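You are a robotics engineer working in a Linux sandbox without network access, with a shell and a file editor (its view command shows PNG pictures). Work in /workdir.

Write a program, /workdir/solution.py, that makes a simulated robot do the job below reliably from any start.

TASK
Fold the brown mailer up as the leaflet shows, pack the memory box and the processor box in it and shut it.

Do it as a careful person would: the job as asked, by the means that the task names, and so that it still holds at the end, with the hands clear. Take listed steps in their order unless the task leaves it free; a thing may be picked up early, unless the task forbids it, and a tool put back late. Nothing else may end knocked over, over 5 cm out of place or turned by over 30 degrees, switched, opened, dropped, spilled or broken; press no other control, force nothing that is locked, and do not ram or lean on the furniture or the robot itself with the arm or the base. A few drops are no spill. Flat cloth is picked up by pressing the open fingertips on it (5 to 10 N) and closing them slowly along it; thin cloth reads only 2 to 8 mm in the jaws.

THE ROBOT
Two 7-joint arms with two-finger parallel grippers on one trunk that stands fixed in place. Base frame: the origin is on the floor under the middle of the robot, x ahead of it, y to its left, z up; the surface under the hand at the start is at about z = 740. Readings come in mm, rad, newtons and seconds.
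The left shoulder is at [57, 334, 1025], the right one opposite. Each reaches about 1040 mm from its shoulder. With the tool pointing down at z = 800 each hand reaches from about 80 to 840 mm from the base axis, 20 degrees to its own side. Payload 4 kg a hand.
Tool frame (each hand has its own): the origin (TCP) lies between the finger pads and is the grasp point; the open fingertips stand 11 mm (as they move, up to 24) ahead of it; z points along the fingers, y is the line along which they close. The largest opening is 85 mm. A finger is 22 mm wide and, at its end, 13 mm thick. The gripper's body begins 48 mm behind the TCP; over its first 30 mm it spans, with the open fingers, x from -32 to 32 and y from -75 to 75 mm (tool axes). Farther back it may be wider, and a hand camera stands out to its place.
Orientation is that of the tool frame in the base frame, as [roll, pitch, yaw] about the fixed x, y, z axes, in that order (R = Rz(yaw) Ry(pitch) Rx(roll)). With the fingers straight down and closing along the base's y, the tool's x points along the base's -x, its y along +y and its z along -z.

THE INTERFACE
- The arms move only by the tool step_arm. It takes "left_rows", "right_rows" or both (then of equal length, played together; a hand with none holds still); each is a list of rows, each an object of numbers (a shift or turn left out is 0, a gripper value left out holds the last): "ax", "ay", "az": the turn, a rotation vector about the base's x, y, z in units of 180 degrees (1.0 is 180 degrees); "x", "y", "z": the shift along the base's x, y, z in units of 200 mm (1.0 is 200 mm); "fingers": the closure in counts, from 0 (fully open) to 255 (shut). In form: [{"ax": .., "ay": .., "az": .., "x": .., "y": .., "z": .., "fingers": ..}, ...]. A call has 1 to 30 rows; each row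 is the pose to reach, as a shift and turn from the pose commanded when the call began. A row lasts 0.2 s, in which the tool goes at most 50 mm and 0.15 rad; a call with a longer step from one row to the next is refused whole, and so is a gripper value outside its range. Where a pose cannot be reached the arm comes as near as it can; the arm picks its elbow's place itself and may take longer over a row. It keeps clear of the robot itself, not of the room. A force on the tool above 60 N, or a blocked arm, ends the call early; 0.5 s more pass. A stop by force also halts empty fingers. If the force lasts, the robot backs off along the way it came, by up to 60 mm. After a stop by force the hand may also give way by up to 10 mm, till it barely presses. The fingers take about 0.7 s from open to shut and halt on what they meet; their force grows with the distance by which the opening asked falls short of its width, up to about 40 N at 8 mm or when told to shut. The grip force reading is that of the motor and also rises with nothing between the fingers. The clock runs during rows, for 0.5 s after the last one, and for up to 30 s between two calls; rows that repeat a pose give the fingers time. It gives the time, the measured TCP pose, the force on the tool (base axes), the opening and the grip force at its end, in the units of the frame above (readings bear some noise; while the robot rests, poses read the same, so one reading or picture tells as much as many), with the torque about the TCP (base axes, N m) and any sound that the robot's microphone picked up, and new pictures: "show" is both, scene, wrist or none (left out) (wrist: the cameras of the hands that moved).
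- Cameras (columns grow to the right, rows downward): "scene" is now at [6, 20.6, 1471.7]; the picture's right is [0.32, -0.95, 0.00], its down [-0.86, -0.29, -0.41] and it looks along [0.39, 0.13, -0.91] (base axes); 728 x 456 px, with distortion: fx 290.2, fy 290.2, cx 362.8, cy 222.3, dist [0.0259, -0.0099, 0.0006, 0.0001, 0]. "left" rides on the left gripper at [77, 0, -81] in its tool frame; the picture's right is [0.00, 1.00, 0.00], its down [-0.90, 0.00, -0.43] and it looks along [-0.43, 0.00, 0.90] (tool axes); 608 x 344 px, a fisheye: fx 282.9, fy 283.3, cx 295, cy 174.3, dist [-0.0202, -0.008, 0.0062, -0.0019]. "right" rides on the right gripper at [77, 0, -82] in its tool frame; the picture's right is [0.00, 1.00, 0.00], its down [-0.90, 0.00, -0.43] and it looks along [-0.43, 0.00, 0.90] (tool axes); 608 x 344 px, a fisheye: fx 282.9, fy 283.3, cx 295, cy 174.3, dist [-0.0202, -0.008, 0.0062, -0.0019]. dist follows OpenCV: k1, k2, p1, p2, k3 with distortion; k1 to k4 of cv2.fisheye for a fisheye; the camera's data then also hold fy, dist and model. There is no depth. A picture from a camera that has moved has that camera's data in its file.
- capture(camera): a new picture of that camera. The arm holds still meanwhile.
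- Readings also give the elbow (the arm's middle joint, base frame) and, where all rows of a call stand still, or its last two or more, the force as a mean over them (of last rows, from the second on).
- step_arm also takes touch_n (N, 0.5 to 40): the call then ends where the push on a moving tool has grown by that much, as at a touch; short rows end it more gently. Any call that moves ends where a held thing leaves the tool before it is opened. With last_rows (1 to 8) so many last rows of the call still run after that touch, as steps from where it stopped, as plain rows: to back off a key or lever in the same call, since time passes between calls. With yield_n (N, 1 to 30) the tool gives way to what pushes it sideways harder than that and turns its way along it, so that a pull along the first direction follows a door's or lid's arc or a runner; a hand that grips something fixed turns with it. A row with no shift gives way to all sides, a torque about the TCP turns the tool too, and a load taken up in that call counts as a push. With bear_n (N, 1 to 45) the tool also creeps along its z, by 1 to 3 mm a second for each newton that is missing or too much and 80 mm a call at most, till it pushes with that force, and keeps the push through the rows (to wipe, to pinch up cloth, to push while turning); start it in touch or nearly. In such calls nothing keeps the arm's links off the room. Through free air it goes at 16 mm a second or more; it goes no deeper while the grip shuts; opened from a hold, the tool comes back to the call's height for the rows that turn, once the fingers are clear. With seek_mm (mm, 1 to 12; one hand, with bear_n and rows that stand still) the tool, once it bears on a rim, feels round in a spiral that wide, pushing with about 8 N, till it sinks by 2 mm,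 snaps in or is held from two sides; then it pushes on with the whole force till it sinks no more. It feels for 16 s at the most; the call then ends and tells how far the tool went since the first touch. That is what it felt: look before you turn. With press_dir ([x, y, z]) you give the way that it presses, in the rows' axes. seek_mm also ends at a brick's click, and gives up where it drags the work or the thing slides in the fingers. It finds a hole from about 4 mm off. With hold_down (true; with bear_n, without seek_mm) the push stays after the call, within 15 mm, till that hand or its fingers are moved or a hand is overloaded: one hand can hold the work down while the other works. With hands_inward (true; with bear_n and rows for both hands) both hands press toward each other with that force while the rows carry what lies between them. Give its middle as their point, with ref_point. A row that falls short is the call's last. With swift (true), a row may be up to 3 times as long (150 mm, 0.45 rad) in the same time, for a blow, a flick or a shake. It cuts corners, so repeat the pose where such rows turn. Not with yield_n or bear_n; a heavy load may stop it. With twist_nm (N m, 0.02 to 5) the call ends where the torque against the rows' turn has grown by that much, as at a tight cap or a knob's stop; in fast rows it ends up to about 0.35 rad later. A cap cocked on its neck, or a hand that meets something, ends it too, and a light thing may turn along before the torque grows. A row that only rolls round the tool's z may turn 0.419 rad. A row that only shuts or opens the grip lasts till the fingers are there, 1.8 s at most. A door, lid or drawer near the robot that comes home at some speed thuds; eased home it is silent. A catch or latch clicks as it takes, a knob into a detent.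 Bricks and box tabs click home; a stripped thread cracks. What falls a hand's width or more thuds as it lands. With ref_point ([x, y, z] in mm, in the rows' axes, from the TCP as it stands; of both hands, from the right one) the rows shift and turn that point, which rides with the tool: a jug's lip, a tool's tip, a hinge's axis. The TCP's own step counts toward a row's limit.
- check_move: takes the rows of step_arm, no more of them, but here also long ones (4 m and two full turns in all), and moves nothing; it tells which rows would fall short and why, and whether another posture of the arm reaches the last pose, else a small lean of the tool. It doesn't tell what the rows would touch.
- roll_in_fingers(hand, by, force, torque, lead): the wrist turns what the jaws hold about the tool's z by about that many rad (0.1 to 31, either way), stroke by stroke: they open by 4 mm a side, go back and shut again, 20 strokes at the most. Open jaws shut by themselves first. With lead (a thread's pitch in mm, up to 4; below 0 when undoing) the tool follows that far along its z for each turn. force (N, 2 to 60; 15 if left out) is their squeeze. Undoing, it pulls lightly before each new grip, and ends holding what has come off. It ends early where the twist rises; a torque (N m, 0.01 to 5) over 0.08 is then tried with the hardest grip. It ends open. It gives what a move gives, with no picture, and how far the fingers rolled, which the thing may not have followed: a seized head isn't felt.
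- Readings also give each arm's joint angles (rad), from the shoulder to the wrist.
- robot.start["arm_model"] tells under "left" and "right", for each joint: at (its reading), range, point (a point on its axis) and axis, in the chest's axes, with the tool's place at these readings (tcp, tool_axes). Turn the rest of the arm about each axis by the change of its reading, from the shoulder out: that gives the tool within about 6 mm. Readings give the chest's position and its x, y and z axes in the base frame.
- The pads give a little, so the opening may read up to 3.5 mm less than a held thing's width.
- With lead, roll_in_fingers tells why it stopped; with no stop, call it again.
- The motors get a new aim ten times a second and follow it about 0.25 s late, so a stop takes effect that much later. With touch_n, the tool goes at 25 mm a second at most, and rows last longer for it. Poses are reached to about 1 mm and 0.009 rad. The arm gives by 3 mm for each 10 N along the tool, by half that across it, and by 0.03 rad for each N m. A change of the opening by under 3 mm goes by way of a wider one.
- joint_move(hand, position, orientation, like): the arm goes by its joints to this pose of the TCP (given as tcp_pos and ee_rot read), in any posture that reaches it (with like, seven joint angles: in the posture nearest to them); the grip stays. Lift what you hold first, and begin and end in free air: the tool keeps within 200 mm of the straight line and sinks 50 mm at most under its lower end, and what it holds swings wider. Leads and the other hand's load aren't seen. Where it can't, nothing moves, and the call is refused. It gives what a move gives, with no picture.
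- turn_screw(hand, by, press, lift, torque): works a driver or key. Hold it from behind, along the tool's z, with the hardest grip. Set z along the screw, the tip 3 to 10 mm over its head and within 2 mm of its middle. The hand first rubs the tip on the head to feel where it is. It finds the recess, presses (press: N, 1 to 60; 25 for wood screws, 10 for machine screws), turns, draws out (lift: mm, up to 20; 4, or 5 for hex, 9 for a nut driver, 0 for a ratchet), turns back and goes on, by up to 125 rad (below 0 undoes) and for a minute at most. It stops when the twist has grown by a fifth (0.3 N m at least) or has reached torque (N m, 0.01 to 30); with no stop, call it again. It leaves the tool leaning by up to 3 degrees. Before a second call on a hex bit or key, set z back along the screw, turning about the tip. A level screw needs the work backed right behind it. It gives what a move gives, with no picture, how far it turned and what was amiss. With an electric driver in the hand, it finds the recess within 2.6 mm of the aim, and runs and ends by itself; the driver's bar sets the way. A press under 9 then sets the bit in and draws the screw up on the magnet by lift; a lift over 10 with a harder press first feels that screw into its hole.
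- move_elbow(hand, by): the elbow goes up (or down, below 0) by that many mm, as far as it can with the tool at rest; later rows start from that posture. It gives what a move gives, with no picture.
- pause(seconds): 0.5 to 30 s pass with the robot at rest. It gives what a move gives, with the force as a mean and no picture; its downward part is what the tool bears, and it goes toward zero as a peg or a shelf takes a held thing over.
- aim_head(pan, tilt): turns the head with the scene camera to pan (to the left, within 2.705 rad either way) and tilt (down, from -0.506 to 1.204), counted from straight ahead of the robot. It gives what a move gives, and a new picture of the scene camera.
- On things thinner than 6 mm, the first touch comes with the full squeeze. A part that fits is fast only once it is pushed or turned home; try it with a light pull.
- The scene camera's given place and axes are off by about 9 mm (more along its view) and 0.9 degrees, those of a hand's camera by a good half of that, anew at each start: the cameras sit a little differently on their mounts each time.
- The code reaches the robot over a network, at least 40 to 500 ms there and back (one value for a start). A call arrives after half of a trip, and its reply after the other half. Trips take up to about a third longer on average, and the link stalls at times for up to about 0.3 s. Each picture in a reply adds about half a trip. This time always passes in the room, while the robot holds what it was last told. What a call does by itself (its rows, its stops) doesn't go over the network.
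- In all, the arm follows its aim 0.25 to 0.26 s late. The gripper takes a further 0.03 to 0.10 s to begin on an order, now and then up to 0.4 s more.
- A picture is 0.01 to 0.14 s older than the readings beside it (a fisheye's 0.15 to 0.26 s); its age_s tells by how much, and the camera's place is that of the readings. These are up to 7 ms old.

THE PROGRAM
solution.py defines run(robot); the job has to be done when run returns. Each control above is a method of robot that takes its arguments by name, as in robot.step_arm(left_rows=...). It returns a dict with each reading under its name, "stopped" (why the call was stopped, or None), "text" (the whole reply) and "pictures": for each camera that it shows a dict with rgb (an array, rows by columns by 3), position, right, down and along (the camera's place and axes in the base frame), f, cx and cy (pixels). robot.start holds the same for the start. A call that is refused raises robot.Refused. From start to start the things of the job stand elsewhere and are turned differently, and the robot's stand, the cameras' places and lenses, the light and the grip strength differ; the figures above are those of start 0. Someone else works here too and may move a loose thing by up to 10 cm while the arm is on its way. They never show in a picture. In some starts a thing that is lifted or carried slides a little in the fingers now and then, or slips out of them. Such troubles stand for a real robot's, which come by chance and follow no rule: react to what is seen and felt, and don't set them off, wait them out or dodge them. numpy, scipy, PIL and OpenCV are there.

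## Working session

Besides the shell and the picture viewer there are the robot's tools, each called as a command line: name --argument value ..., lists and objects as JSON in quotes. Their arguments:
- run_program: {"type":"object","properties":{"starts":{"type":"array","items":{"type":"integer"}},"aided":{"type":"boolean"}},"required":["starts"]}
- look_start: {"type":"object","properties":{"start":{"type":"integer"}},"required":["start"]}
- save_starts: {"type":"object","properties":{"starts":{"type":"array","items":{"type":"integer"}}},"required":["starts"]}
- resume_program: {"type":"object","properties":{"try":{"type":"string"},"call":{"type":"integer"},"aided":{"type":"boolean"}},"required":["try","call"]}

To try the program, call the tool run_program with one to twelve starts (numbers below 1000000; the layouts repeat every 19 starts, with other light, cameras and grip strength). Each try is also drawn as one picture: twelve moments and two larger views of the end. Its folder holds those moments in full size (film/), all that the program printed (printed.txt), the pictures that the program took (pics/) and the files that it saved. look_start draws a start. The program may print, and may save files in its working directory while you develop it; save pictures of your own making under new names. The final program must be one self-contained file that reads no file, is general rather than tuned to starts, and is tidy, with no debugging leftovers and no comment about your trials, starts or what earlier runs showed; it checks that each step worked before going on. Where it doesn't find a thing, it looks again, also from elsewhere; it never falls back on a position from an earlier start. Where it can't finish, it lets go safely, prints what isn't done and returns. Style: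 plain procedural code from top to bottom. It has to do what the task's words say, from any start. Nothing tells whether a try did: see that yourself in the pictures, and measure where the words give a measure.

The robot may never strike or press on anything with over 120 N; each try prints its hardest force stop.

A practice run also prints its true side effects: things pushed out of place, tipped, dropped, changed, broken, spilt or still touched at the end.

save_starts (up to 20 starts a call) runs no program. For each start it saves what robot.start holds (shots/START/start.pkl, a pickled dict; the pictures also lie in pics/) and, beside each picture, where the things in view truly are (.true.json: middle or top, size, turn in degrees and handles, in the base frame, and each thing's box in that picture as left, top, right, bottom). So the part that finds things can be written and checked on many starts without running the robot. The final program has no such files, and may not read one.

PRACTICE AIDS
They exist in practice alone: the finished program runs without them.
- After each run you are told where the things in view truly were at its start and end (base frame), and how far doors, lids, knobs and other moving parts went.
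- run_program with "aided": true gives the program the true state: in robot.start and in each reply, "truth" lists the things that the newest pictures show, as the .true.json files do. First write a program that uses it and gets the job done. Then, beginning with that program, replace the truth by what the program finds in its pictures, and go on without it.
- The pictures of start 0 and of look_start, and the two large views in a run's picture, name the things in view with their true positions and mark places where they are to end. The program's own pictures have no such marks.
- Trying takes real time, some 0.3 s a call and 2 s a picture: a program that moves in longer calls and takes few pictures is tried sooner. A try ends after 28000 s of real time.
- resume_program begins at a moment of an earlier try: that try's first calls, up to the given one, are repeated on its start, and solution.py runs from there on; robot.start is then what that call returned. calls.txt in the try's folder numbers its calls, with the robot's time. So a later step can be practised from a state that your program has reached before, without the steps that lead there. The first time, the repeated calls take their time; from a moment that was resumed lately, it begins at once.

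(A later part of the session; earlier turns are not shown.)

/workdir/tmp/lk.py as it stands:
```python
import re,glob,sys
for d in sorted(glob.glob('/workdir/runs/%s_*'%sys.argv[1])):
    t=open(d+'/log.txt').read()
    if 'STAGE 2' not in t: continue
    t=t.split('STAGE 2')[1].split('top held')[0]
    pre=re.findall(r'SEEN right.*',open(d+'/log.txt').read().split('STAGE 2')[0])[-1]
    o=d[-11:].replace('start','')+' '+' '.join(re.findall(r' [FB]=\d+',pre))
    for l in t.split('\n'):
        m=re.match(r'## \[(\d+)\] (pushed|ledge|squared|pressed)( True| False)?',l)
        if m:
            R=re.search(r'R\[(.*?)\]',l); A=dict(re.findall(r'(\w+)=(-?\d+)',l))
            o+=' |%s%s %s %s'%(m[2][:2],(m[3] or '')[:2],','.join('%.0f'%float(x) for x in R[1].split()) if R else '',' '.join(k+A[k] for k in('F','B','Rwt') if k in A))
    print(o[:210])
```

```bash
cd /workdir; cat src/1_motion.py src/6_run.py src/shim.py; cat dev/m.sh dev/b.sh dev/final.sh
```

```text
"""Folds the brown mailer, packs the memory box and the processor box into it and shuts it.

Places on the mailer are given as (u, v, w) in mm: u along its length, v from the middle of the
floor toward the lid, w up from the table. The blank is first turned so that u points to the
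robot's right and v away from the robot. Angles are in degrees.
"""
import re
from contextlib import suppress
from types import SimpleNamespace

import cv2
import numpy as np
from scipy.spatial import KDTree
from scipy.spatial.transform import Rotation

HANDS = ('left', 'right')
SIDE = {'left': -1, 'right': 1}
OTHER = {'left': 'right', 'right': 'left'}
U, V, UP = np.eye(3)

# Points of the shut fingertip in the tool frame: its middle, its edge on the camera's side, its other edge.
TIP = np.array([0, 0, 23.9])
NOSE = np.array([11, 0, 23.9])
HEEL = np.array([-11, 0, 23.9])
SHUT = 255

HEAD = -0.1, 1.08      # pan and tilt for a view of the whole table
PIVOT = 41 * V         # the middle of the flat blank
SWEEP = 228            # how far the blank reaches from there

now = SimpleNamespace()


class Trouble(Exception):
    """A step did not work."""


def expect(condition, otherwise):
    if not condition:
        raise Trouble(otherwise)


# ---------------------------------------------------------------- geometry

def vec(*values):
    return np.array(values, float)


def sin(angle):
    return np.sin(np.radians(angle))


def cos(angle):
    return np.cos(np.radians(angle))


def length(v):
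    return float(np.linalg.norm(v))


def wrap(angle, period=360):
    return (angle + period / 2) % period - period / 2


def turn(rotvec):
    return Rotation.from_rotvec(rotvec).as_matrix()


def turn_between(a, b):
    return Rotation.from_matrix(b @ a.T).as_rotvec()


def yawed(angle):
    return turn(UP * np.radians(angle))


def axes(along, camera):
    """Tool axes with the fingers along one direction and the camera toward another."""
    z = along / length(along)
    x = camera - z * (camera @ z)
    x = x / length(x)
    return np.c_[x, np.cross(z, x), z]


def leaning(lean_u, lean_v, camera):
    """Tool axes with the wrist leaning over from the upright toward u and v."""
    lean = np.hypot(lean_u, lean_v)
    return axes(-vec(lean_u, lean_v, 0) * sin(lean) / max(lean, 1e-9) - UP * cos(lean), camera)


def outward(hand, lean, lean_v=0):
    """Tool axes leaning to the hand's own side, with the camera toward the other side."""
    return leaning(SIDE[hand] * lean, lean_v, -SIDE[hand] * U)


def closure(gap):
    return float(np.interp(gap, [0, 20, 46.7, 55.2, 65.1, 75.1, 85.3], [245, 195, 111, 90, 60, 30, 0]))


def tip_reach(gap):
    return float(np.interp(gap, [0, 20, 36, 57, 70, 85], [23.9, 23.2, 21.5, 18.2, 15.3, 10.8]))


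def to_base(points, place=None):
    x, y, yaw = now.place if place is None else place
    return np.asarray(points, float) @ yawed(yaw).T + vec(x, y, now.table)


def to_mailer(points, place=None):
    x, y, yaw = now.place if place is None else place
    return (np.asarray(points, float) - vec(x, y, now.table)) @ yawed(yaw)


def at(point, tool, corner=TIP, fingers=None, place=None):
    """The waypoint that puts a point of the tool on a place, with both place and axes in the mailer's frame."""
    tool = yawed((now.place if place is None else place)[2]) @ tool
    return to_base(point, place) - tool @ corner, tool, fingers


def wrist(hand, waypoint):
    """From the shoulder to the wrist."""
    return waypoint[0] - 310 * waypoint[1][:, 2] - vec(57, -334 * SIDE[hand], 1025)


# ---------------------------------------------------------------- moving

def pose(hand):
    return vec(*now.reply[hand + '_tcp_pos']), Rotation.from_euler('xyz', now.reply[hand + '_ee_rot']).as_matrix()


def force(hand):
    """The force on the tool in the mailer's axes."""
    return vec(*now.reply[hand + '_contact_force']) @ yawed(now.place[2])


def gap(hand):
    return now.reply[hand + '_finger_gap']


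def fingertip(hand, corner=TIP):
    position, tool = pose(hand)
    return to_mailer(position + tool @ corner)


def tilt_and_heading(hand, tool):
    """Splits tool axes into a tilt and a heading that keeps the wrist away from its stop."""
    axis = np.cross(-UP, tool[:, 2])
    tilt = axis / max(length(axis), 1e-9) * np.arctan2(length(axis), -tool[2, 2])
    x = turn(tilt).T @ tool[:, 0]
    middle = 55 * SIDE[hand]
    return tilt, wrap(np.degrees(np.arctan2(x[1], x[0])) - middle) + middle


def between(hand, start, end, step):
    """Poses from one waypoint to the next, at most step mm and one row's turn apart."""
    shift, whole = end[0] - start[0], turn_between(start[1], end[1])
    (tilt0, heading0), (tilt1, heading1) = tilt_and_heading(hand, start[1]), tilt_and_heading(hand, end[1])
    count = int(max(length(shift) / step, length(whole) / 0.14)) + 1
    while True:
        parts = np.linspace(0, 1, count + 1)
        if length(whole) > 0.3:
            tools = [turn(tilt0 + (tilt1 - tilt0) * t) @ yawed(heading0 + (heading1 - heading0) * t) @ axes(-UP, U)
                     for t in parts]
        else:
            tools = [turn(whole * t) @ start[1] for t in parts]
        if max(length(turn_between(a, b)) for a, b in zip(tools, tools[1:])) < 0.145:
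            return [(start[0] + shift * t, tool, end[2]) for t, tool in zip(parts[1:], tools[1:])]
        count += 1


def route(hand, waypoints, step=45):
    path = [now.aim[hand]]
    for waypoint in waypoints:
        path += between(hand, path[-1], waypoint, step)
    return path[1:]


def as_row(start, waypoint):
    values = np.r_[(waypoint[0] - start[0]) / 200, turn_between(start[1], waypoint[1]) / np.pi]
    row = dict(zip(('x', 'y', 'z', 'ax', 'ay', 'az'), map(float, values)))
    if waypoint[2] is not None:
        row['fingers'] = float(waypoint[2])
    return row


def trust_readings(hand):
    now.aim[hand] = pose(hand) + (None,)


def play(paths, **options):
    """Runs one list of poses per hand, a pose to a row. Returns why it was stopped, or None."""
    total = max(len(path) for path in paths.values())
    paths = {hand: path + path[-1:] * (total - len(path)) for hand, path in paths.items()}
    done = 0
    while done < total:
        count = min(30, total - done)
        for hand, path in paths.items():
            count = next((k for k in range(count) if length(turn_between(now.aim[hand][1], path[done + k][1])) > 2.8), count)
        rows = {hand + '_rows': [as_row(now.aim[hand], waypoint) for waypoint in path[done:done + count]]
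                for hand, path in paths.items()}
        now.reply = now.robot.step_arm(**rows, **options)
        done += count
        now.clicked = now.clicked or 'click' in now.reply['text']
        fell_short = 'out of reach' in now.reply['text'] or 'kept clear' in now.reply['text']
        for hand in HANDS:
            if now.reply['stopped'] or (hand in paths and (fell_short or 'bear_n' in options)):
                trust_readings(hand)
            elif hand in paths:
                now.aim[hand] = paths[hand][done - 1][:2] + (None,)
        if fell_short:
            raise Trouble('an arm could not reach its place')
        if now.reply['stopped'] and 'left the tool' in now.reply['stopped']:
            done += int(re.search(r'in row (\d+)', now.reply['text'])[1]) - 1 - count
            return play({hand: route(hand, path[done:], 25) for hand, path in paths.items()}, **options)
        if now.reply['stopped']:
            return now.reply['stopped']
    for hand, path in paths.items():
        if total > 1 and length(path[-1][0] - path[-2][0]) < 2 and length(force(hand)) < 1.8 and not options:
            (aim, aim_tool, _), (position, tool) = now.aim[hand], pose(hand)
            now.aim[hand] = aim + 0.7 * (position - aim), turn(0.5 * turn_between(aim_tool, tool)) @ aim_tool, None
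    return None


def move(hand, waypoints, step=10, rest=2, **options):
    path = route(hand, waypoints, step)
    stopped = play({hand: path + path[-1:] * rest}, **options)
    if stopped and 'touch_n' not in options:
        raise Trouble('the %s hand was stopped: %s' % (hand, stopped))
    return stopped


def shifted(hand, shift, fingers=None):
    """The present aim, shifted along the mailer's axes."""
    position, tool, _ = now.aim[hand]
    return position + yawed(now.place[2]) @ shift, tool, fingers


def raised(waypoint, by):
    return waypoint[0] + UP * by, waypoint[1], waypoint[2]


def grip(hand, fingers, rows=1):
    return play({hand: [shifted(hand, vec(0, 0, 0), fingers)] * rows})


def wait(seconds):
    now.reply = now.robot.pause(seconds=seconds)


def over(hand, waypoint, height):
    """The way up to a height, across, and gently down to a waypoint."""
    level = max(now.table + height + TIP[2], waypoint[0][2] + 12)
    start = now.aim[hand]
    for passed in between(hand, start, waypoint, 20):
        arm = wrist(hand, passed)
        if length(arm[:2]) < 275:
            level = max(level, passed[0][2] - arm[2] + np.sqrt(275 ** 2 - length(arm[:2]) ** 2))
    stops = [raised(start, level - start[0][2])] if start[0][2] < level - 5 else []
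    stops += [raised(waypoint, level - waypoint[0][2]), raised(waypoint, 12)]
    return route(hand, stops) + [raised(waypoint, by) for by in (5, 1.5, 0)]


def come_down(hand, waypoint, height=90):
    let_up(hand)
    expect(not play({hand: over(hand, waypoint, height)}), 'the %s hand met something on its way' % hand)


def hold(hand, point, lean, newtons, height=90):
    """Presses the fingertip's lower edge on a place and leaves it pressing."""
    come_down(hand, at(vec(*point) + 4 * UP, outward(hand, lean), HEEL, SHUT), height)
    now.holding.add(hand)
    play({hand: [now.aim[hand]] * 7}, bear_n=newtons, hold_down=True, press_dir=[0, 0, -1])
    expect(force(hand)[2] > 0.6 * newtons, 'the %s hand could not hold the mailer down' % hand)


def let_up(hand, by=55):
    """Ends a hold, if the hand has one."""
    if hand in now.holding:
        now.holding.remove(hand)
        play({hand: [raised(now.aim[hand], by * part) for part in (0.3, 0.6, 0.85, 0.96, 1, 1)]})
        trust_readings(hand)


def let_go():
    """Sets down or releases what the hands hold, and lifts them clear."""
    for hand in sorted(HANDS, key=lambda name: name in now.holding):
        let_up(hand)
        trust_readings(hand)
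        if gap(hand) > 1 and now.reply[hand + '_grip_force'] > 8:
            if gap(hand) > 35 and pose(hand)[1][2, 2] < -0.95:
                move(hand, [shifted(hand, -UP * (fingertip(hand)[2] - 2))], 5, 0, touch_n=4)
            grip(hand, closure(max(gap(hand) + 14, 36)))
        back = -85 * pose(hand)[1][:, 2] @ yawed(now.place[2])
        play({hand: route(hand, [shifted(hand, back), shifted(hand, back + UP * max(150 - fingertip(hand)[2] - back[2], 0))], 20)})


def stand_by(hand):
    """Takes a hand that is in free air out to its side, into a posture that is good for the work."""
    position, tool = vec(340, -430 * SIDE[hand], 1000), axes(-UP, V * SIDE[hand])
    now.reply = now.robot.joint_move(hand=hand, position=position.tolist(),
                                     orientation=Rotation.from_matrix(tool).as_euler('xyz').tolist(),
                                     like=[-1.0, 0.06, -0.7, 1.97, 0.05, 1.12, 1.85])
    now.aim[hand] = position, tool, None
    trust_readings(hand)


# ---------------------------------------------------------------- the job

def persist(step, *arguments):
    """Runs a step. When it does not work, frees both hands, looks again and starts it anew."""
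    for _ in range(4):
        now.second_look = ('left',)
        try:
            return step(*arguments)
        except (Trouble, now.robot.Refused):
            mark('TROUBLE', sys.exc_info()[1])  #dev
            let_go()
            if step in (get_ready, lay_out):
                for hand in HANDS:
                    stand_by(hand)
            else:
                watch(*now.second_look)
    return step(*arguments)


def get_ready():
    for hand in HANDS:
        stand_by(hand)
    now.robot.aim_head(pan=HEAD[0], tilt=HEAD[1])
    find_blank()
    feel_table()
    stand_by('right')
    calibrate()


def run(robot):
    now.robot, now.reply, now.aim = robot, robot.start, {}
    now.holding, now.ears_in, now.clicked = set(), set(), False
    now.table, now.place, now.angles = 740.0, vec(0, 0, 0), dict.fromkeys(CREASES, 0.0)
    now.mounts = {camera: np.zeros(6) for camera in MOUNT_SPREAD}
    for hand in HANDS:
        trust_readings(hand)
    jobs = [
        ('laying the blank out', [(get_ready,), (lay_out,)]),
        ('the front and back walls', [(raise_front_wall,), (raise_flap,), (fold_back_wall,), (make_room,), (fold_front_wall,)]),
        ('the ears', [(fold_ears, 'left'), (fold_ears, 'right')]),
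        ('the side walls', [(fold_side_wall, 'right'), (fold_side_wall, 'left')]),
        ('packing the memory box', [(pack, 'memory box', 2)]),
        ('packing the processor box', [(pack, 'processor box', 2 + BOX_HEIGHT)]),
        ('the wings and the flap', [(fold_right_wing_and_flap,), (fold_left_wing,)]),
        ('shutting the lid', [(shut_lid,)]),
    ]
    jobs = dev_jobs(robot, jobs)  #dev
    try:
        while jobs:
            for step in jobs[0][1]:
                persist(*step)
            save(str(8 - len(jobs)))  #dev
            jobs.pop(0)
        print('The mailer is folded, packed and shut.')
    except (Trouble, robot.Refused) as trouble:
        print('Stopped: %s. Not done: %s.' % (trouble, ', '.join(name for name, _ in jobs)))
        with suppress(Trouble, robot.Refused):
            let_go()


# ================================================================ dev shim
import pickle, glob, os, time, sys
np.set_printoptions(precision=1, suppress=True, linewidth=200)
DEV = SimpleNamespace(n=0, T={}, log=None, aided=False, robot=None, shots=0)
SHORT = {'front wall': 'F', 'back wall': 'B', 'lid': 'Lid', 'tuck flap': 'Tk'}
for _s in ('left', 'right'):
    for _k, _v in {'front ear': 'fe', 'back ear': 'be', 'outer wall': 'ow', 'wall top': 'wt', 'inner wall': 'iw', 'lid wing': 'wg'}.items():
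        SHORT[_s + ' ' + _k] = _s[0].upper() + _v


def log(*a):
    print(*a, file=DEV.log, flush=True)


def truth_line(r):
    T = {t['name']: t for t in r.get('truth') or []}
    DEV.T.update(T); DEV.fresh = {**getattr(DEV, 'last', {}), **T}; DEV.last = T
    m = T.get('brown mailer')
    s = '(%.0f,%.0f,%.0f|%.0f,%d)' % (*m['centre'], m['yaw'], m['tilt']) if m else ''
    return s + ' ' + ' '.join('%s=%.0f' % (v, T['brown mailer ' + k]['now']) for k, v in SHORT.items()
                              if 'brown mailer ' + k in T and abs(T['brown mailer ' + k]['now']) > 2.5)


class Proxy:
    def __init__(self, robot):
        self.r = robot; self.start = robot.start; self.Refused = robot.Refused

    def __getattr__(self, name):
        def call(**kw):
            r = getattr(self.r, name)(**kw); DEV.n += 1
            keep = ' | '.join(l for l in r['text'].split('\n') if not l.startswith(('time:', 'left_', 'right_', 'chest', 'head pan', 'left joints', 'right joints', 'stops so far')))
            keep = keep.replace("the force on the tool changed by as much as was asked; the commanded pose now lies on the row's line, as far along as the tool got", 'TOUCH')
            s = '[%d] %s %s' % (DEV.n, r.get('time', ''), name)
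            if 'left_tcp_pos' in r:
                for h in HANDS:
                    if h + '_rows' in kw or kw.get('hand') == h or name == 'pause':
                        R = Rotation.from_euler('xyz', r[h + '_ee_rot']).as_matrix()
                        s += ' %s tip%s F%s g%.0f' % (h[0].upper(), to_mailer(vec(*r[h + '_tcp_pos']) + R @ TIP), vec(*r[h + '_contact_force']) @ yawed(now.place[2]), r[h + '_finger_gap'])
                with open('joints.txt', 'a') as f:
                    print(DEV.n, *[x for h in HANDS for x in list(r[h + '_tcp_pos']) + list(r[h + '_ee_rot']) + list(r[h + '_joint angles']) + list(r[h + '_elbow'])], file=f)
            if r.get('pictures'):
                s += ' TRUE ' + truth_line(r)
                DEV.shots += 1
                pickle.dump(dict(pictures=r['pictures'], truth=r.get('truth'), reply={k: v for k, v in now.reply.items() if k not in ('pictures', 'truth')}, place=now.place, n=DEV.n, angles=dict(getattr(now, 'angles', {})), mounts=getattr(now, 'mounts', None), table=now.table), open('shot_%03d.pkl' % DEV.n, 'wb'))
            log(s, keep)
            return r
        return call


def mark(tag, *more):
    s = ''
    if DEV.aided and (tag in DEV.cams or DEV.cams.get('*')) and tag not in ('box', 'spot', 'spots', 'blank', 'target', 'table', 'inside', 'gripped'):
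        for cam in (DEV.cams or {}).get(tag, (DEV.cams or {}).get('*', ['scene'])):
            s += ' ' + truth_line(now.robot.capture(camera=cam))
    f = ' '.join('%s%s' % (h[0].upper(), force(h)) for h in HANDS if length(force(h)) > 2.5)
    if tag == 'blank' and DEV.aided: s = '%s true%s' % (now.place, truth_line(dict(truth=list(DEV.last.values()))))
    log('## [%d]' % DEV.n, tag, *more, f, s)


def save(stage):
    pickle.dump({k: v for k, v in vars(now).items() if k not in ('robot', 'reply')}, open('state_%s.pkl' % stage, 'wb'))
    log('## STAGE', stage, 'call', DEV.n, 'time', now.reply.get('time'))


def dev_start(robot, resume=None, n=0, cams=None, **more):
    DEV.log = open('log.txt', 'w'); DEV.aided = 'truth' in robot.start; DEV.cams = {'*': ['scene']} if cams is None else cams; DEV.n = n
    truth_line(robot.start)
    now.robot = Proxy(robot); now.reply = robot.start; now.clicked = False; now.holding = set()
    now.place = vec(0, 0, 0); now.table = 740.0
    if resume:
        vars(now).update(pickle.load(open('/workdir/runs/%s_start%s/state_%s.pkl' % (resume[0], os.getcwd().split('start')[-1].split('_')[0], resume[1]), 'rb')))
        if 'left_tcp_pos' not in now.reply:
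            wait(0.5)
    else:
        now.aim = {}
        for h in HANDS:
            trust_readings(h)



KEYS = {'front': 'F', 'back': 'B', 'lid': 'Lid', 'flap': 'Tk'}
for _s in HANDS:
    for _k, _v in {'front ear': 'fe', 'back ear': 'be', 'outer': 'ow', 'top': 'wt', 'inner': 'iw', 'wing': 'wg'}.items():
        KEYS[_s + ' ' + _k] = _s[0].upper() + _v
INV = {v: 'brown mailer ' + k for k, v in SHORT.items()}


def seen(tag, agreement, expected, *more):
    s = ''
    if DEV.aided:
        m = DEV.T['brown mailer']; e = now.place - (*m['centre'][:2], m['yaw']); e[2] = wrap(e[2]); s = 'err(%.0f,%.0f,%.0f)' % tuple(e)
    for k, v in KEYS.items():
        t = DEV.fresh.get(INV[v], {}).get('now', now.angles[k]) if DEV.aided else now.angles[k]
        if k in expected or abs(t - now.angles[k]) > 7:
            s += ' %s=%.0f/%.0f' % (v, now.angles[k], t)
    log('## [%d] SEEN' % DEV.n, tag, '%.2f' % agreement, '(%.0f,%.0f,%.0f)' % tuple(now.place), s, *more)


def true_box(name):
    t = DEV.T.get(name)
    return 'true(%.0f,%.0f,%.0f|%.0f,%d)' % (*t['centre'], t['yaw'] % 180, t['tilt']) if t else ''


def dev_jobs(robot, jobs):
    DEVARGS.update(DEVARGS.get('by', {}).get(int(os.getcwd().split('start')[-1].split('_')[0]), {}))
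    dev_start(robot, **DEVARGS)
    jobs = jobs[:DEVARGS.get('stop')]
    return jobs[int(DEVARGS['resume'][1]) + 1:] if 'resume' in DEVARGS else jobs
#!/bin/bash
# m.sh run_start from-stage [exclude pattern] [width]
sed -n "/STAGE $2/,\$p" /workdir/runs/${1/_/_start}/log.txt | grep -E "^## |lick|thud" | grep -vE "${3:- box | spots }" | sed -e 's/  */ /g' -e 's/^## //' -e 's/,74[12]|/|/' -E -e 's/ [LR][fb]e=(8[6-9]|9[01])\b//g' -e 's/ [LR](ow=(89|90|91)|wt=9[4-7]|iw=8[34])\b//g' | cut -c1-${4:-200}
#!/bin/bash
# b.sh [experiment file]: builds the dev solution
cd /workdir/src && cat [0-9]_*.py shim.py ${1:-exp.py} > ../solution.py && python3 -m py_compile ../solution.py
#!/bin/bash
# builds the final program into $1 (default solution.py)
cd /workdir/src && cat [0-9]_*.py | grep -v '#dev$' > ../${1:-solution.py} && python3 -m py_compile ../${1:-solution.py} && grep -nE "DEV|mark\(|seen\(|save\(|dev" ../${1:-solution.py}
```

```bash
cd /workdir; python3 tmp/lk.py 080; grep TROUBLE runs/080_*/log.txt | cut -c1-220; for s in 42 46 51 32; do echo "=== $s"; bash dev/m.sh 080_$s 2 zzz 170; done
```

```text
runs/080_start0/log.txt:## [88] TROUBLE the flap could not be raised L[-6.6 -3.6 35.2]  (371,-127,741|-89,0) F=50
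runs/080_start0/log.txt:## [219] TROUBLE test L[-3.8 -4.9 34.3]  (422,-129,741|-91,0) Lid=7 Lfe=88 Lbe=87 Rfe=87 Rbe=86 Row=51 Rwt=25 Riw=73
runs/080_start0/log.txt:## [323] TROUBLE the right side wall did not come up R[-1.6  0.5  4.1]  (423,-172,741|-89,0) F=74 B=68 Lfe=88 Lbe=86 Rfe=87 Rbe=87 Row=62 Rwt=25 Riw=73
runs/080_start0/log.txt:## [504] TROUBLE the right side wall did not lock   (422,-166,741|-90,0) F=29 B=24 Lfe=87 Lbe=86 Rfe=172 Rbe=171 Row=166 Rwt=13 Riw=13
runs/080_start1/log.txt:## [96] TROUBLE the flap could not be raised L[-6.8 -4.5 35.6]  (347,-130,741|-89,0) F=52
runs/080_start1/log.txt:## [226] TROUBLE test L[-5.  -5.5 33.7]  (414,-133,741|-90,0) Lid=7 Lfe=89 Lbe=86 Rfe=86 Rbe=86 Row=52 Rwt=26 Riw=73
runs/080_start1/log.txt:## [273] TROUBLE the right side wall did not come up R[ 0.3 -0.5  4. ]  (414,-178,741|-89,0) F=73 B=65 Lfe=89 Lbe=86 Rfe=100 Rbe=99 Row=60 Rwt=95
runs/080_start1/log.txt:## [455] TROUBLE the right side wall did not lock L[-0.8  1.1  4.4]  (409,-182,742|-92,1) F=92 Lid=5 Tk=-21 Lfe=75 Lbe=66 Rfe=112 Rbe=107
runs/080_start1/log.txt:## [475] TROUBLE the right hand was stopped: stopped in row 10 (right hand): the force on the tool passed its limit at 60 N (the readings are from after the stop); the commanded pose is now the me
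runs/080_start11/log.txt:## [110] TROUBLE the flap could not be raised L[-5.4 -2.  35.7]  (340,-128,741|-88,0) F=51
runs/080_start11/log.txt:## [301] TROUBLE the right side wall did not lock   (409,-173,741|-88,0) F=81 B=81 Lid=6 Tk=-20 Lfe=88 Lbe=86 Riw=72
runs/080_start11/log.txt:## [326] TROUBLE the right hand was stopped: stopped in row 4 (right hand): the force on the tool passed its limit at 63 N (the readings are from after the stop); the commanded pose is now the me
runs/080_start11/log.txt:## [428] TROUBLE the right side wall did not lock   (407,-187,743|-91,2) Lid=5 Tk=-21 Lfe=65 Lbe=56 Rfe=100 Rbe=98 Riw=8
runs/080_start11/log.txt:## [448] TROUBLE the right hand was stopped: stopped in row 10 (right hand): the force on the tool passed its limit at 61 N (the readings are from after the stop); the commanded pose is now the m
runs/080_start19/log.txt:## [89] TROUBLE the flap could not be raised L[-5.8 -4.  34.8]  (375,-129,741|-88,0) F=52
runs/080_start21/log.txt:## [166] TROUBLE the left ears did not stay in R[ 7.2 -2.  39.1]  (483,-130,742|-97,1) F=72 B=86 Lfe=103 Rfe=-10 Rbe=-5 Rwt=3
runs/080_start25/log.txt:## [117] TROUBLE the flap could not be raised L[-6.2 -3.7 35.7]  (327,-127,741|-92,0) F=49
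runs/080_start25/log.txt:## [243] TROUBLE the right hand was stopped: stopped in row 3 (right hand): the force on the tool passed its limit at 62 N (the readings are from after the stop); the commanded pose is now the me
runs/080_start32/log.txt:## [103] TROUBLE the flap could not be raised L[-5.2 -4.3 37.2]  (348,-130,741|-88,0) F=52
runs/080_start4/log.txt:## [83] TROUBLE the flap could not be raised L[-7.1 -4.7 36.5]  (436,-125,741|-91,0) F=48
runs/080_start4/log.txt:## [245] TROUBLE the right side wall did not come up R[-0.9 -0.4  4.8]  (439,-156,741|-91,0) F=90 Lfe=54 Lbe=48 Rfe=89 Rbe=89 Row=89 Rwt=58 Riw=106
runs/080_start42/log.txt:## [87] TROUBLE the flap could not be raised L[-7.2 -6.5 37.3]  (442,-126,741|-91,0) F=49
runs/080_start51/log.txt:## [102] TROUBLE the flap could not be raised L[-5.8 -4.1 36.6]  (347,-129,741|-88,0) F=51
=== 42
=== 46
=== 51
=== 32
```

```bash
cd /workdir; grep -c "flap could not" runs/07[89]_*/log.txt | tr '\n' ' '; echo; grep STAGE runs/080_start42/log.txt; sed -n '/STAGE 4/,/STAGE 5/p' runs/080_start42/log.txt | cut -c1-200 | head -70
```

```text
runs/078_start19/log.txt:0 runs/078_start20/log.txt:1 runs/078_start21/log.txt:0 runs/078_start25/log.txt:0 runs/078_start27/log.txt:1 runs/078_start28/log.txt:1 runs/078_start30/log.txt:1 runs/078_start32/log.txt:1 runs/078_start34/log.txt:0 runs/078_start36/log.txt:1 runs/079_start38/log.txt:1 runs/079_start39/log.txt:1 runs/079_start40/log.txt:0 runs/079_start41/log.txt:1 runs/079_start42/log.txt:0 runs/079_start43/log.txt:0 runs/079_start44/log.txt:1 runs/079_start45/log.txt:1 runs/079_start46/log.txt:1 runs/079_start47/log.txt:0 runs/079_start48/log.txt:0 runs/079_start51/log.txt:1 
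## STAGE 4 call 44 time 81.2
## STAGE 5 call 147 time 282.8
## STAGE 6 call 181 time 373.0
## STAGE 7 call 285 time 571.0
## STAGE 4 call 44 time 81.2
[45] 85.2 step_arm R tip[17.4 20.7 12.3] F[ 0.4  0.2 -0.4] g0 
[46] 87.2 step_arm R tip[17.5 20.4  8.5] F[ 6.2 -3.3 36.8] g0 
[47] 89.3 step_arm L tip[-150.   -15.2  130.3] F[-0.8 -0.1 -0.3] g0 
[48]  capture TRUE (441,-124,741|-91,0)  taken
[49]  capture TRUE (441,-124,741|-91,0)  taken
## [49] SEEN left 0.93 (441,-125,-91) err(0,-1,0)
[50] 94.2 step_arm L tip[ -31.7 -122.8    3.3] F[ 0.4 -0.1 -0.7] g0 
[51] 95.6 step_arm L tip[ -30.7 -123.2    0.1] F[-1.2  0.1 -0.3] g0 stopped in row 4 (left hand): TOUCH
[52] 97.6 step_arm L tip[ -30.  -117.9    0.3] F[-2.2 -7.   2.7] g0 
[53] 100.1 step_arm L tip[ -29.8 -111.4   27. ] F[-1.7 -6.5  0.9] g0 
[54]  capture TRUE (441,-124,741|-91,0) F=29 taken
## [54] arc L[-1.7 -6.5  0.9] R[ 4.7 -3.4 36.7]  (441,-124,741|-91,0) F=29
[55] 102.2 step_arm L tip[ -29.5 -123.1    0.8] F[-0.3  0.3 -0.3] g0 
[56] 104.2 step_arm L tip[ -29.9 -117.1    0.5] F[-1.6 -6.6  1.7] g0 
[57] 106.7 step_arm L tip[-29.4 -92.2  38.4] F[ 0.7 -2.8  1.8] g0 
[58]  capture TRUE (441,-124,741|-91,0) F=58 taken
## [58] arc L[ 0.7 -2.8  1.8] R[ 4.3 -2.  36.1]  (441,-124,741|-91,0) F=58
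[59] 109.1 step_arm L tip[-30.3 -58.3  28. ] F[-0.3 -2.3  2.7] g0 
[60]  capture TRUE (442,-124,741|-91,0) F=99 taken
## [60] raised L[-0.3 -2.3  2.7] R[ 4.8 -2.4 37. ]  (442,-124,741|-91,0) F=99
[61] 112.1 step_arm L tip[ -30.5 -128.    78.3] F[1.1 0.4 0.3] g0 
[62] 116.6 step_arm L tip[-150.2  -14.6  129.4] F[ 0.2  0.4 -0.5] g0 
[63]  capture TRUE (442,-124,741|-91,0) F=49 taken
[64]  capture TRUE (442,-124,741|-91,0) F=49 taken
## [64] SEEN left 0.93 (442,-124,-91) err(0,-0,0) F=47/49
[65] 119.6 step_arm R tip[17.6 20.2 47.2] F[ 0.4 -0.2  0.5] g0 
[66] 122.5 step_arm R tip[150.1 -15.8 130.8] F[ 0.5  0.8 -0.4] g0 
[67] 125.7 step_arm L tip[-16.4  20.7  13.6] F[ 0.9 -0.2  0.3] g0 
[68] 127.7 step_arm L tip[-16.4  20.6   8.5] F[-8.4 -8.  37.5] g0 
[69] 129.6 step_arm R tip[149.1 -15.2 130.3] F[ 0.5  0.  -0.3] g0 
[70]  capture TRUE (442,-124,741|-91,0) F=49 taken
[71]  capture TRUE (442,-124,741|-91,0) F=49 taken
## [71] SEEN right 0.90 (443,-123,-91) err(1,1,0)
[72] 134.3 step_arm R tip[  3.1 273.8   4.1] F[ 1.3 -0.3  0.3] g0 
[73] 135.9 step_arm R tip[  3.  274.    1.5] F[0.4 0.5 0.4] g0 stopped in row 4 (right hand): TOUCH
[74] 138.1 step_arm R tip[  2.9 267.2   3.6] F[-1.9  6.2 -0.7] g0 
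[75] 140.6 step_arm R tip[  3.1 262.9  31.4] F[-1.   9.9  1.4] g0 
[76]  capture TRUE (442,-125,741|-91,0) F=49 Lid=7 Tk=13 taken
## [76] arc L[-7.4 -6.9 36.5] R[-1.   9.9  1.4]  (442,-125,741|-91,0) F=49 Lid=7 Tk=13
[77] 143.4 step_arm R tip[  2.1 274.4   1.4] F[-0.6  0.5  1.3] g0 
[78] 145.5 step_arm R tip[  2.2 267.2   2.8] F[-2.2  6.3  0.1] g0 
[79] 147.9 step_arm R tip[  3.5 247.7  40.9] F[-0.6  5.8  5.5] g0 
[80]  capture TRUE (442,-125,741|-91,0) F=49 Tk=52 taken
## [80] arc L[-6.1 -6.3 35.7] R[-0.6  5.8  5.5]  (442,-125,741|-91,0) F=49 Tk=52
[81] 149.7 step_arm R tip[  4.2 238.4  45.3] F[0.5 0.1 0.2] g0 stopped in row 5 (right hand): TOUCH
[82]  capture TRUE (442,-125,741|-91,0) F=49 Lid=4 Tk=58 taken
## [82] raised L[-5.7 -6.4 35.3]  (442,-125,741|-91,0) F=49 Lid=4 Tk=58
[83] 151.8 step_arm R tip[  1.6 279.8  82.9] F[-0.   0.3 -0.3] g0 
[84] 156.1 step_arm R tip[149.3 -15.  131.3] F[ 0.8  0.4 -0.4] g0 
[85]  capture TRUE (442,-126,741|-91,0) F=49 taken
[86]  capture TRUE (442,-126,741|-91,0) F=49 taken
## [86] SEEN right 0.91 (443,-125,-91) err(1,1,-0) Tk=35/35
[87]  capture TRUE (442,-126,741|-91,0) F=49 taken
## [87] TROUBLE the flap could not be raised L[-7.2 -6.5 37.3]  (442,-126,741|-91,0) F=49
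[88] 159.3 step_arm R tip[206.7 -12.9 194.4] F[-0.9  0.7 -0.2] g0 
[89] 161.2 step_arm L tip[-17.4  18.5  43.7] F[ 0.6  0.6 -0.2] g0 
[90] 163.4 step_arm L tip[-73.   18.2 149.3] F[-0.3 -0.   0.4] g0 
[91] 166.1 step_arm R tip[149.2 -14.6 131. ] F[0.4 0.6 0.7] g0 
[92]  capture TRUE (442,-125,741|-91,0) F=49 taken
[93]  capture TRUE (442,-125,741|-91,0) F=49 taken
## [93] SEEN right 0.93 (443,-125,-91) err(1,0,-0) Tk=35/35
[94] 169.0 step_arm R tip[150.  -15.2 130.3] F[ 0.6  0.1 -0.2] g0 
[95] 171.0 step_arm L tip[-16.4  19.3  12.1] F[-0.2 -0.4  0.1] g0 
[96] 173.0 step_arm L tip[-16.2  19.6   8.6] F[-9.4 -6.7 37.7] g0 
[97] 174.9 step_arm R tip[149.1 -15.8 129.6] F[ 0.3 -0.1 -0.9] g0 
[98]  capture TRUE (442,-125,741|-91,0) F=49 taken
[99]  capture TRUE (442,-125,741|-91,0) F=49 taken
## [99] SEEN right 0.91 (443,-125,-91) err(1,0,-0)
[100] 179.7 step_arm R tip[  3.3 274.5   4.8] F[-0.1  0.2  0.7] g0 
```

```bash
cd /workdir; diff src_078/4_fold.py src/4_fold.py | head -150; diff src_078/2_see.py src/2_see.py
```

```text
109c109
< def watch(hand, expected=None, out=150):
---
> def watch(hand, *guesses, out=150):
111c111
<     look(hand, expected)
---
>     look(hand, *guesses)
160a161
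>     now.second_look = 'left', {'front': 35}
168a170
>     now.second_look = 'right', {'flap': 35}
256c258
<     watch(hand, {hand + ' inner': 27}, 235)
---
>     watch(hand, {hand + ' inner': 27}, out=235)
263c265
<     A side wall that is half up already is pushed on its outside."""
---
>     A side wall that has been rolled before is pushed on its outside, and the finger then slides over its top."""
268,271c270,272
<     laying = [in_box(hand, *spot, HEEL) for spot in ((63, 71, 20), (57, 63, 28), (56, 59, 30))]
<     if now.angles[hand + ' outer'] < 25:
<         come_down(hand, on_arc(127.5, 7.9), 60)
<         move(hand, [on_arc(78, a) for a in (13, *range(20, 101, 10))] + laying, rest=1)
---
>     if now.angles[hand + ' top'] + now.angles[hand + ' inner'] < 68:
>         arc = (99, 16), (95, 25), (93, 35), (91, 45), (87, 55), (82, 65), (78, 75), (78, 88), (78, 100)
>         laying = (63, 71, 20), (57, 63, 28), (56, 59, 30)
273,275c274,280
<         come_down(hand, on_arc(90, 20), 100)
<         arc = [on_arc(53, a) for a in range(30, 81, 10)] + [on_arc(60, 84), on_arc(70, 88), on_arc(74, 100)]
<         expect(not move(hand, arc + laying, rest=1, touch_n=15), 'the %s side wall did not give way' % hand)
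---
>         arc = (90, 16), (53, 25), (53, 40), (53, 55), (53, 70), (54, 80), (56, 86)
>         laying = (103, 54, 20), (92, 57, 20), (82, 59, 20), (74, 57, 20), (64, 54, 25), (56, 52, 30)
>     come_down(hand, on_arc(127.5, 7.9), 100)
>     blocked = move(hand, [on_arc(*spot) for spot in ((108, 9.6), *arc)], rest=0, touch_n=14)
>     expect(not blocked, 'the %s side wall did not give way' % hand)
>     mark('stood')  #dev
>     move(hand, [in_box(hand, *spot, HEEL) for spot in laying], rest=1)
284,287c289,291
<     """Rolls the inner wall down inside and pushes it against the ears."""
<     move(hand, [in_box(hand, *spot, HEEL) for spot in ((52, 52, 28), (51, 45, 25), (51, 36, 15), (53, 30, 5))], 7)
<     move(hand, [in_box(hand, out, 27) for out in (51, 58, 66, 72)], 7)
<     mark('pushed')  #dev
---
>     """Rolls the inner wall down inside."""
>     move(hand, [in_box(hand, *spot, HEEL) for spot in ((52, 52, 28), (51, 45, 25), (51, 36, 15), (53, 30, 5))]
>          + [in_box(hand, out, 27) for out in (51, 58, 66)], 7)
290,292c294,302
< def press_side_wall(hand, newtons):
<     """Presses on the wall's top with the ledge of the finger, till its tab clicks into the slot."""
<     for w in (21, 18, 15, 11, 7, 3):
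---
> def press_side_wall(hand, lean, newtons):
>     """Pushes the inner wall against the ears with the fingertip leading, so that its tab stands over the slot,
>     and presses on the wall's top with the ledge of the finger till the tab clicks."""
>     for out in np.arange(70.5, 83, 1.5):
>         move(hand, [in_box(hand, out, 25, -lean)], 3)
>         if -SIDE[hand] * force(hand)[0] > 4:
>             break
>     mark('pushed', out, lean)  #dev
>     for w in (21, 18, 15, 12, 9, 6, 3, 0):
295c305
<         move(hand, [in_box(hand, 72, w)], 3)
---
>         move(hand, [in_box(hand, out, w, -lean)], 3)
309a320
>     now.ears_in.discard('left')
312a324,327
> def side_at(hand, outer, top, inner):
>     return {hand + ' outer': outer, hand + ' top': top, hand + ' inner': inner}
> 
> 
315,320c330,333
<     if now.angles[hand + ' outer'] < 25:
<         if hand not in now.ears_in:
<             fold_ears(hand)
<         if now.angles[hand + ' inner'] + now.angles[hand + ' top'] < 22:
<             raise_inner_wall(hand)
<     now.ears_in.clear()
---
>     if hand not in now.ears_in:
>         fold_ears(hand)
>     if sum(now.angles[name] for name in side_at(hand, 0, 0, 0)) < 22:
>         raise_inner_wall(hand)
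321a335
>     now.second_look = hand, {}, side_at(hand, 40, 30, 50), side_at(hand, 70, 40, 75)
327c341,345
<     for attempt in range(6):
---
>     if DEVARGS.get('fail', {}).pop(hand, 0):  #dev
>         press_side_wall(hand, 0, 3)  #dev
>         move(hand, [in_box(hand, 70, 27), in_box(hand, 55, 40), in_box(hand, 55, 100)], 15)  #dev
>         raise Trouble('test')  #dev
>     for attempt, lean in enumerate(DEVARGS.get('leans', (1.5, 2.5, 5, 1, 2, 4))):
329c347
<             press_side_wall(hand, 10)
---
>             press_side_wall(hand, lean, 10)
332c350,351
<         press_side_wall(hand, 20 + 3 * attempt)
---
>         if not now.clicked:
>             press_side_wall(hand, lean, 20 + 2 * attempt)
336a356
>     expect(now.clicked, 'the %s side wall did not lock' % hand)
339,342c359
<     if not now.clicked:
<         watch(hand, {hand + ' outer': 60, hand + ' top': 40, hand + ' inner': 70}, 235)
<         raise Trouble('the %s side wall did not lock' % hand)
<     now.angles.update({hand + ' outer': 90, hand + ' top': 95, hand + ' inner': 85})
---
>     now.angles.update(side_at(hand, 90, 95, 85))
230,232c230,242
< def look(hand, expected=None):
<     """Measures the mailer's place and angles anew, given the angles that the last step should have left."""
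<     expected = expected or {}
---
> def fit_guess(pictures, place, angles, guess):
>     """Seeks the guessed angles far and wide and then fits the model. Returns its agreement, place and angles."""
>     now.place, now.angles = place, {**angles, **guess}
>     for name in 2 * list(guess):
>         now.angles[name] = max((angle for angle in guess[name] + np.arange(-150, 70, 5.0) if angle >= -30), key=lambda angle:
>                                cover(pictures, place, {**now.angles, name: angle}) - 6 * abs(angle - guess[name]))
>     agreement = fit(pictures, [name for name in CREASES if abs(now.angles[name]) > 3 or name in guess])
>     return agreement, now.place, now.angles
> 
> 
> def look(hand, *guesses):
>     """Measures the mailer's place and angles anew, given guesses at the angles that the last step has changed."""
>     guesses = guesses or ({},)
234,240c244,248
<         pictures = [take(hand), take('scene')]
<         now.angles.update(expected)
<         for name in 2 * list(expected):
<             now.angles[name] = max(expected[name] + np.arange(-150, 70, 5.0), key=lambda angle: -1e9 if angle < -30 else
<                                    cover(pictures, now.place, {**now.angles, name: angle}) - 6 * abs(angle - expected[name]))
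<         agreement = fit(pictures, [name for name in CREASES if abs(now.angles[name]) > 3 or name in expected])
<         seen(hand, agreement, expected)  #dev
---
>         pictures, place, angles = [take(hand), take('scene')], now.place, now.angles
>         fits = [fit_guess(pictures, place, angles, guess) for guess in guesses]
>         good = max(result[0] for result in fits) - 0.05
>         agreement, now.place, now.angles = next(result for result in fits if result[0] > good)
>         seen(hand, agreement, guesses[-1])  #dev
243c251
<         now.angles.update(expected)
---
>         now.angles = {**angles, **guesses[0]}
```

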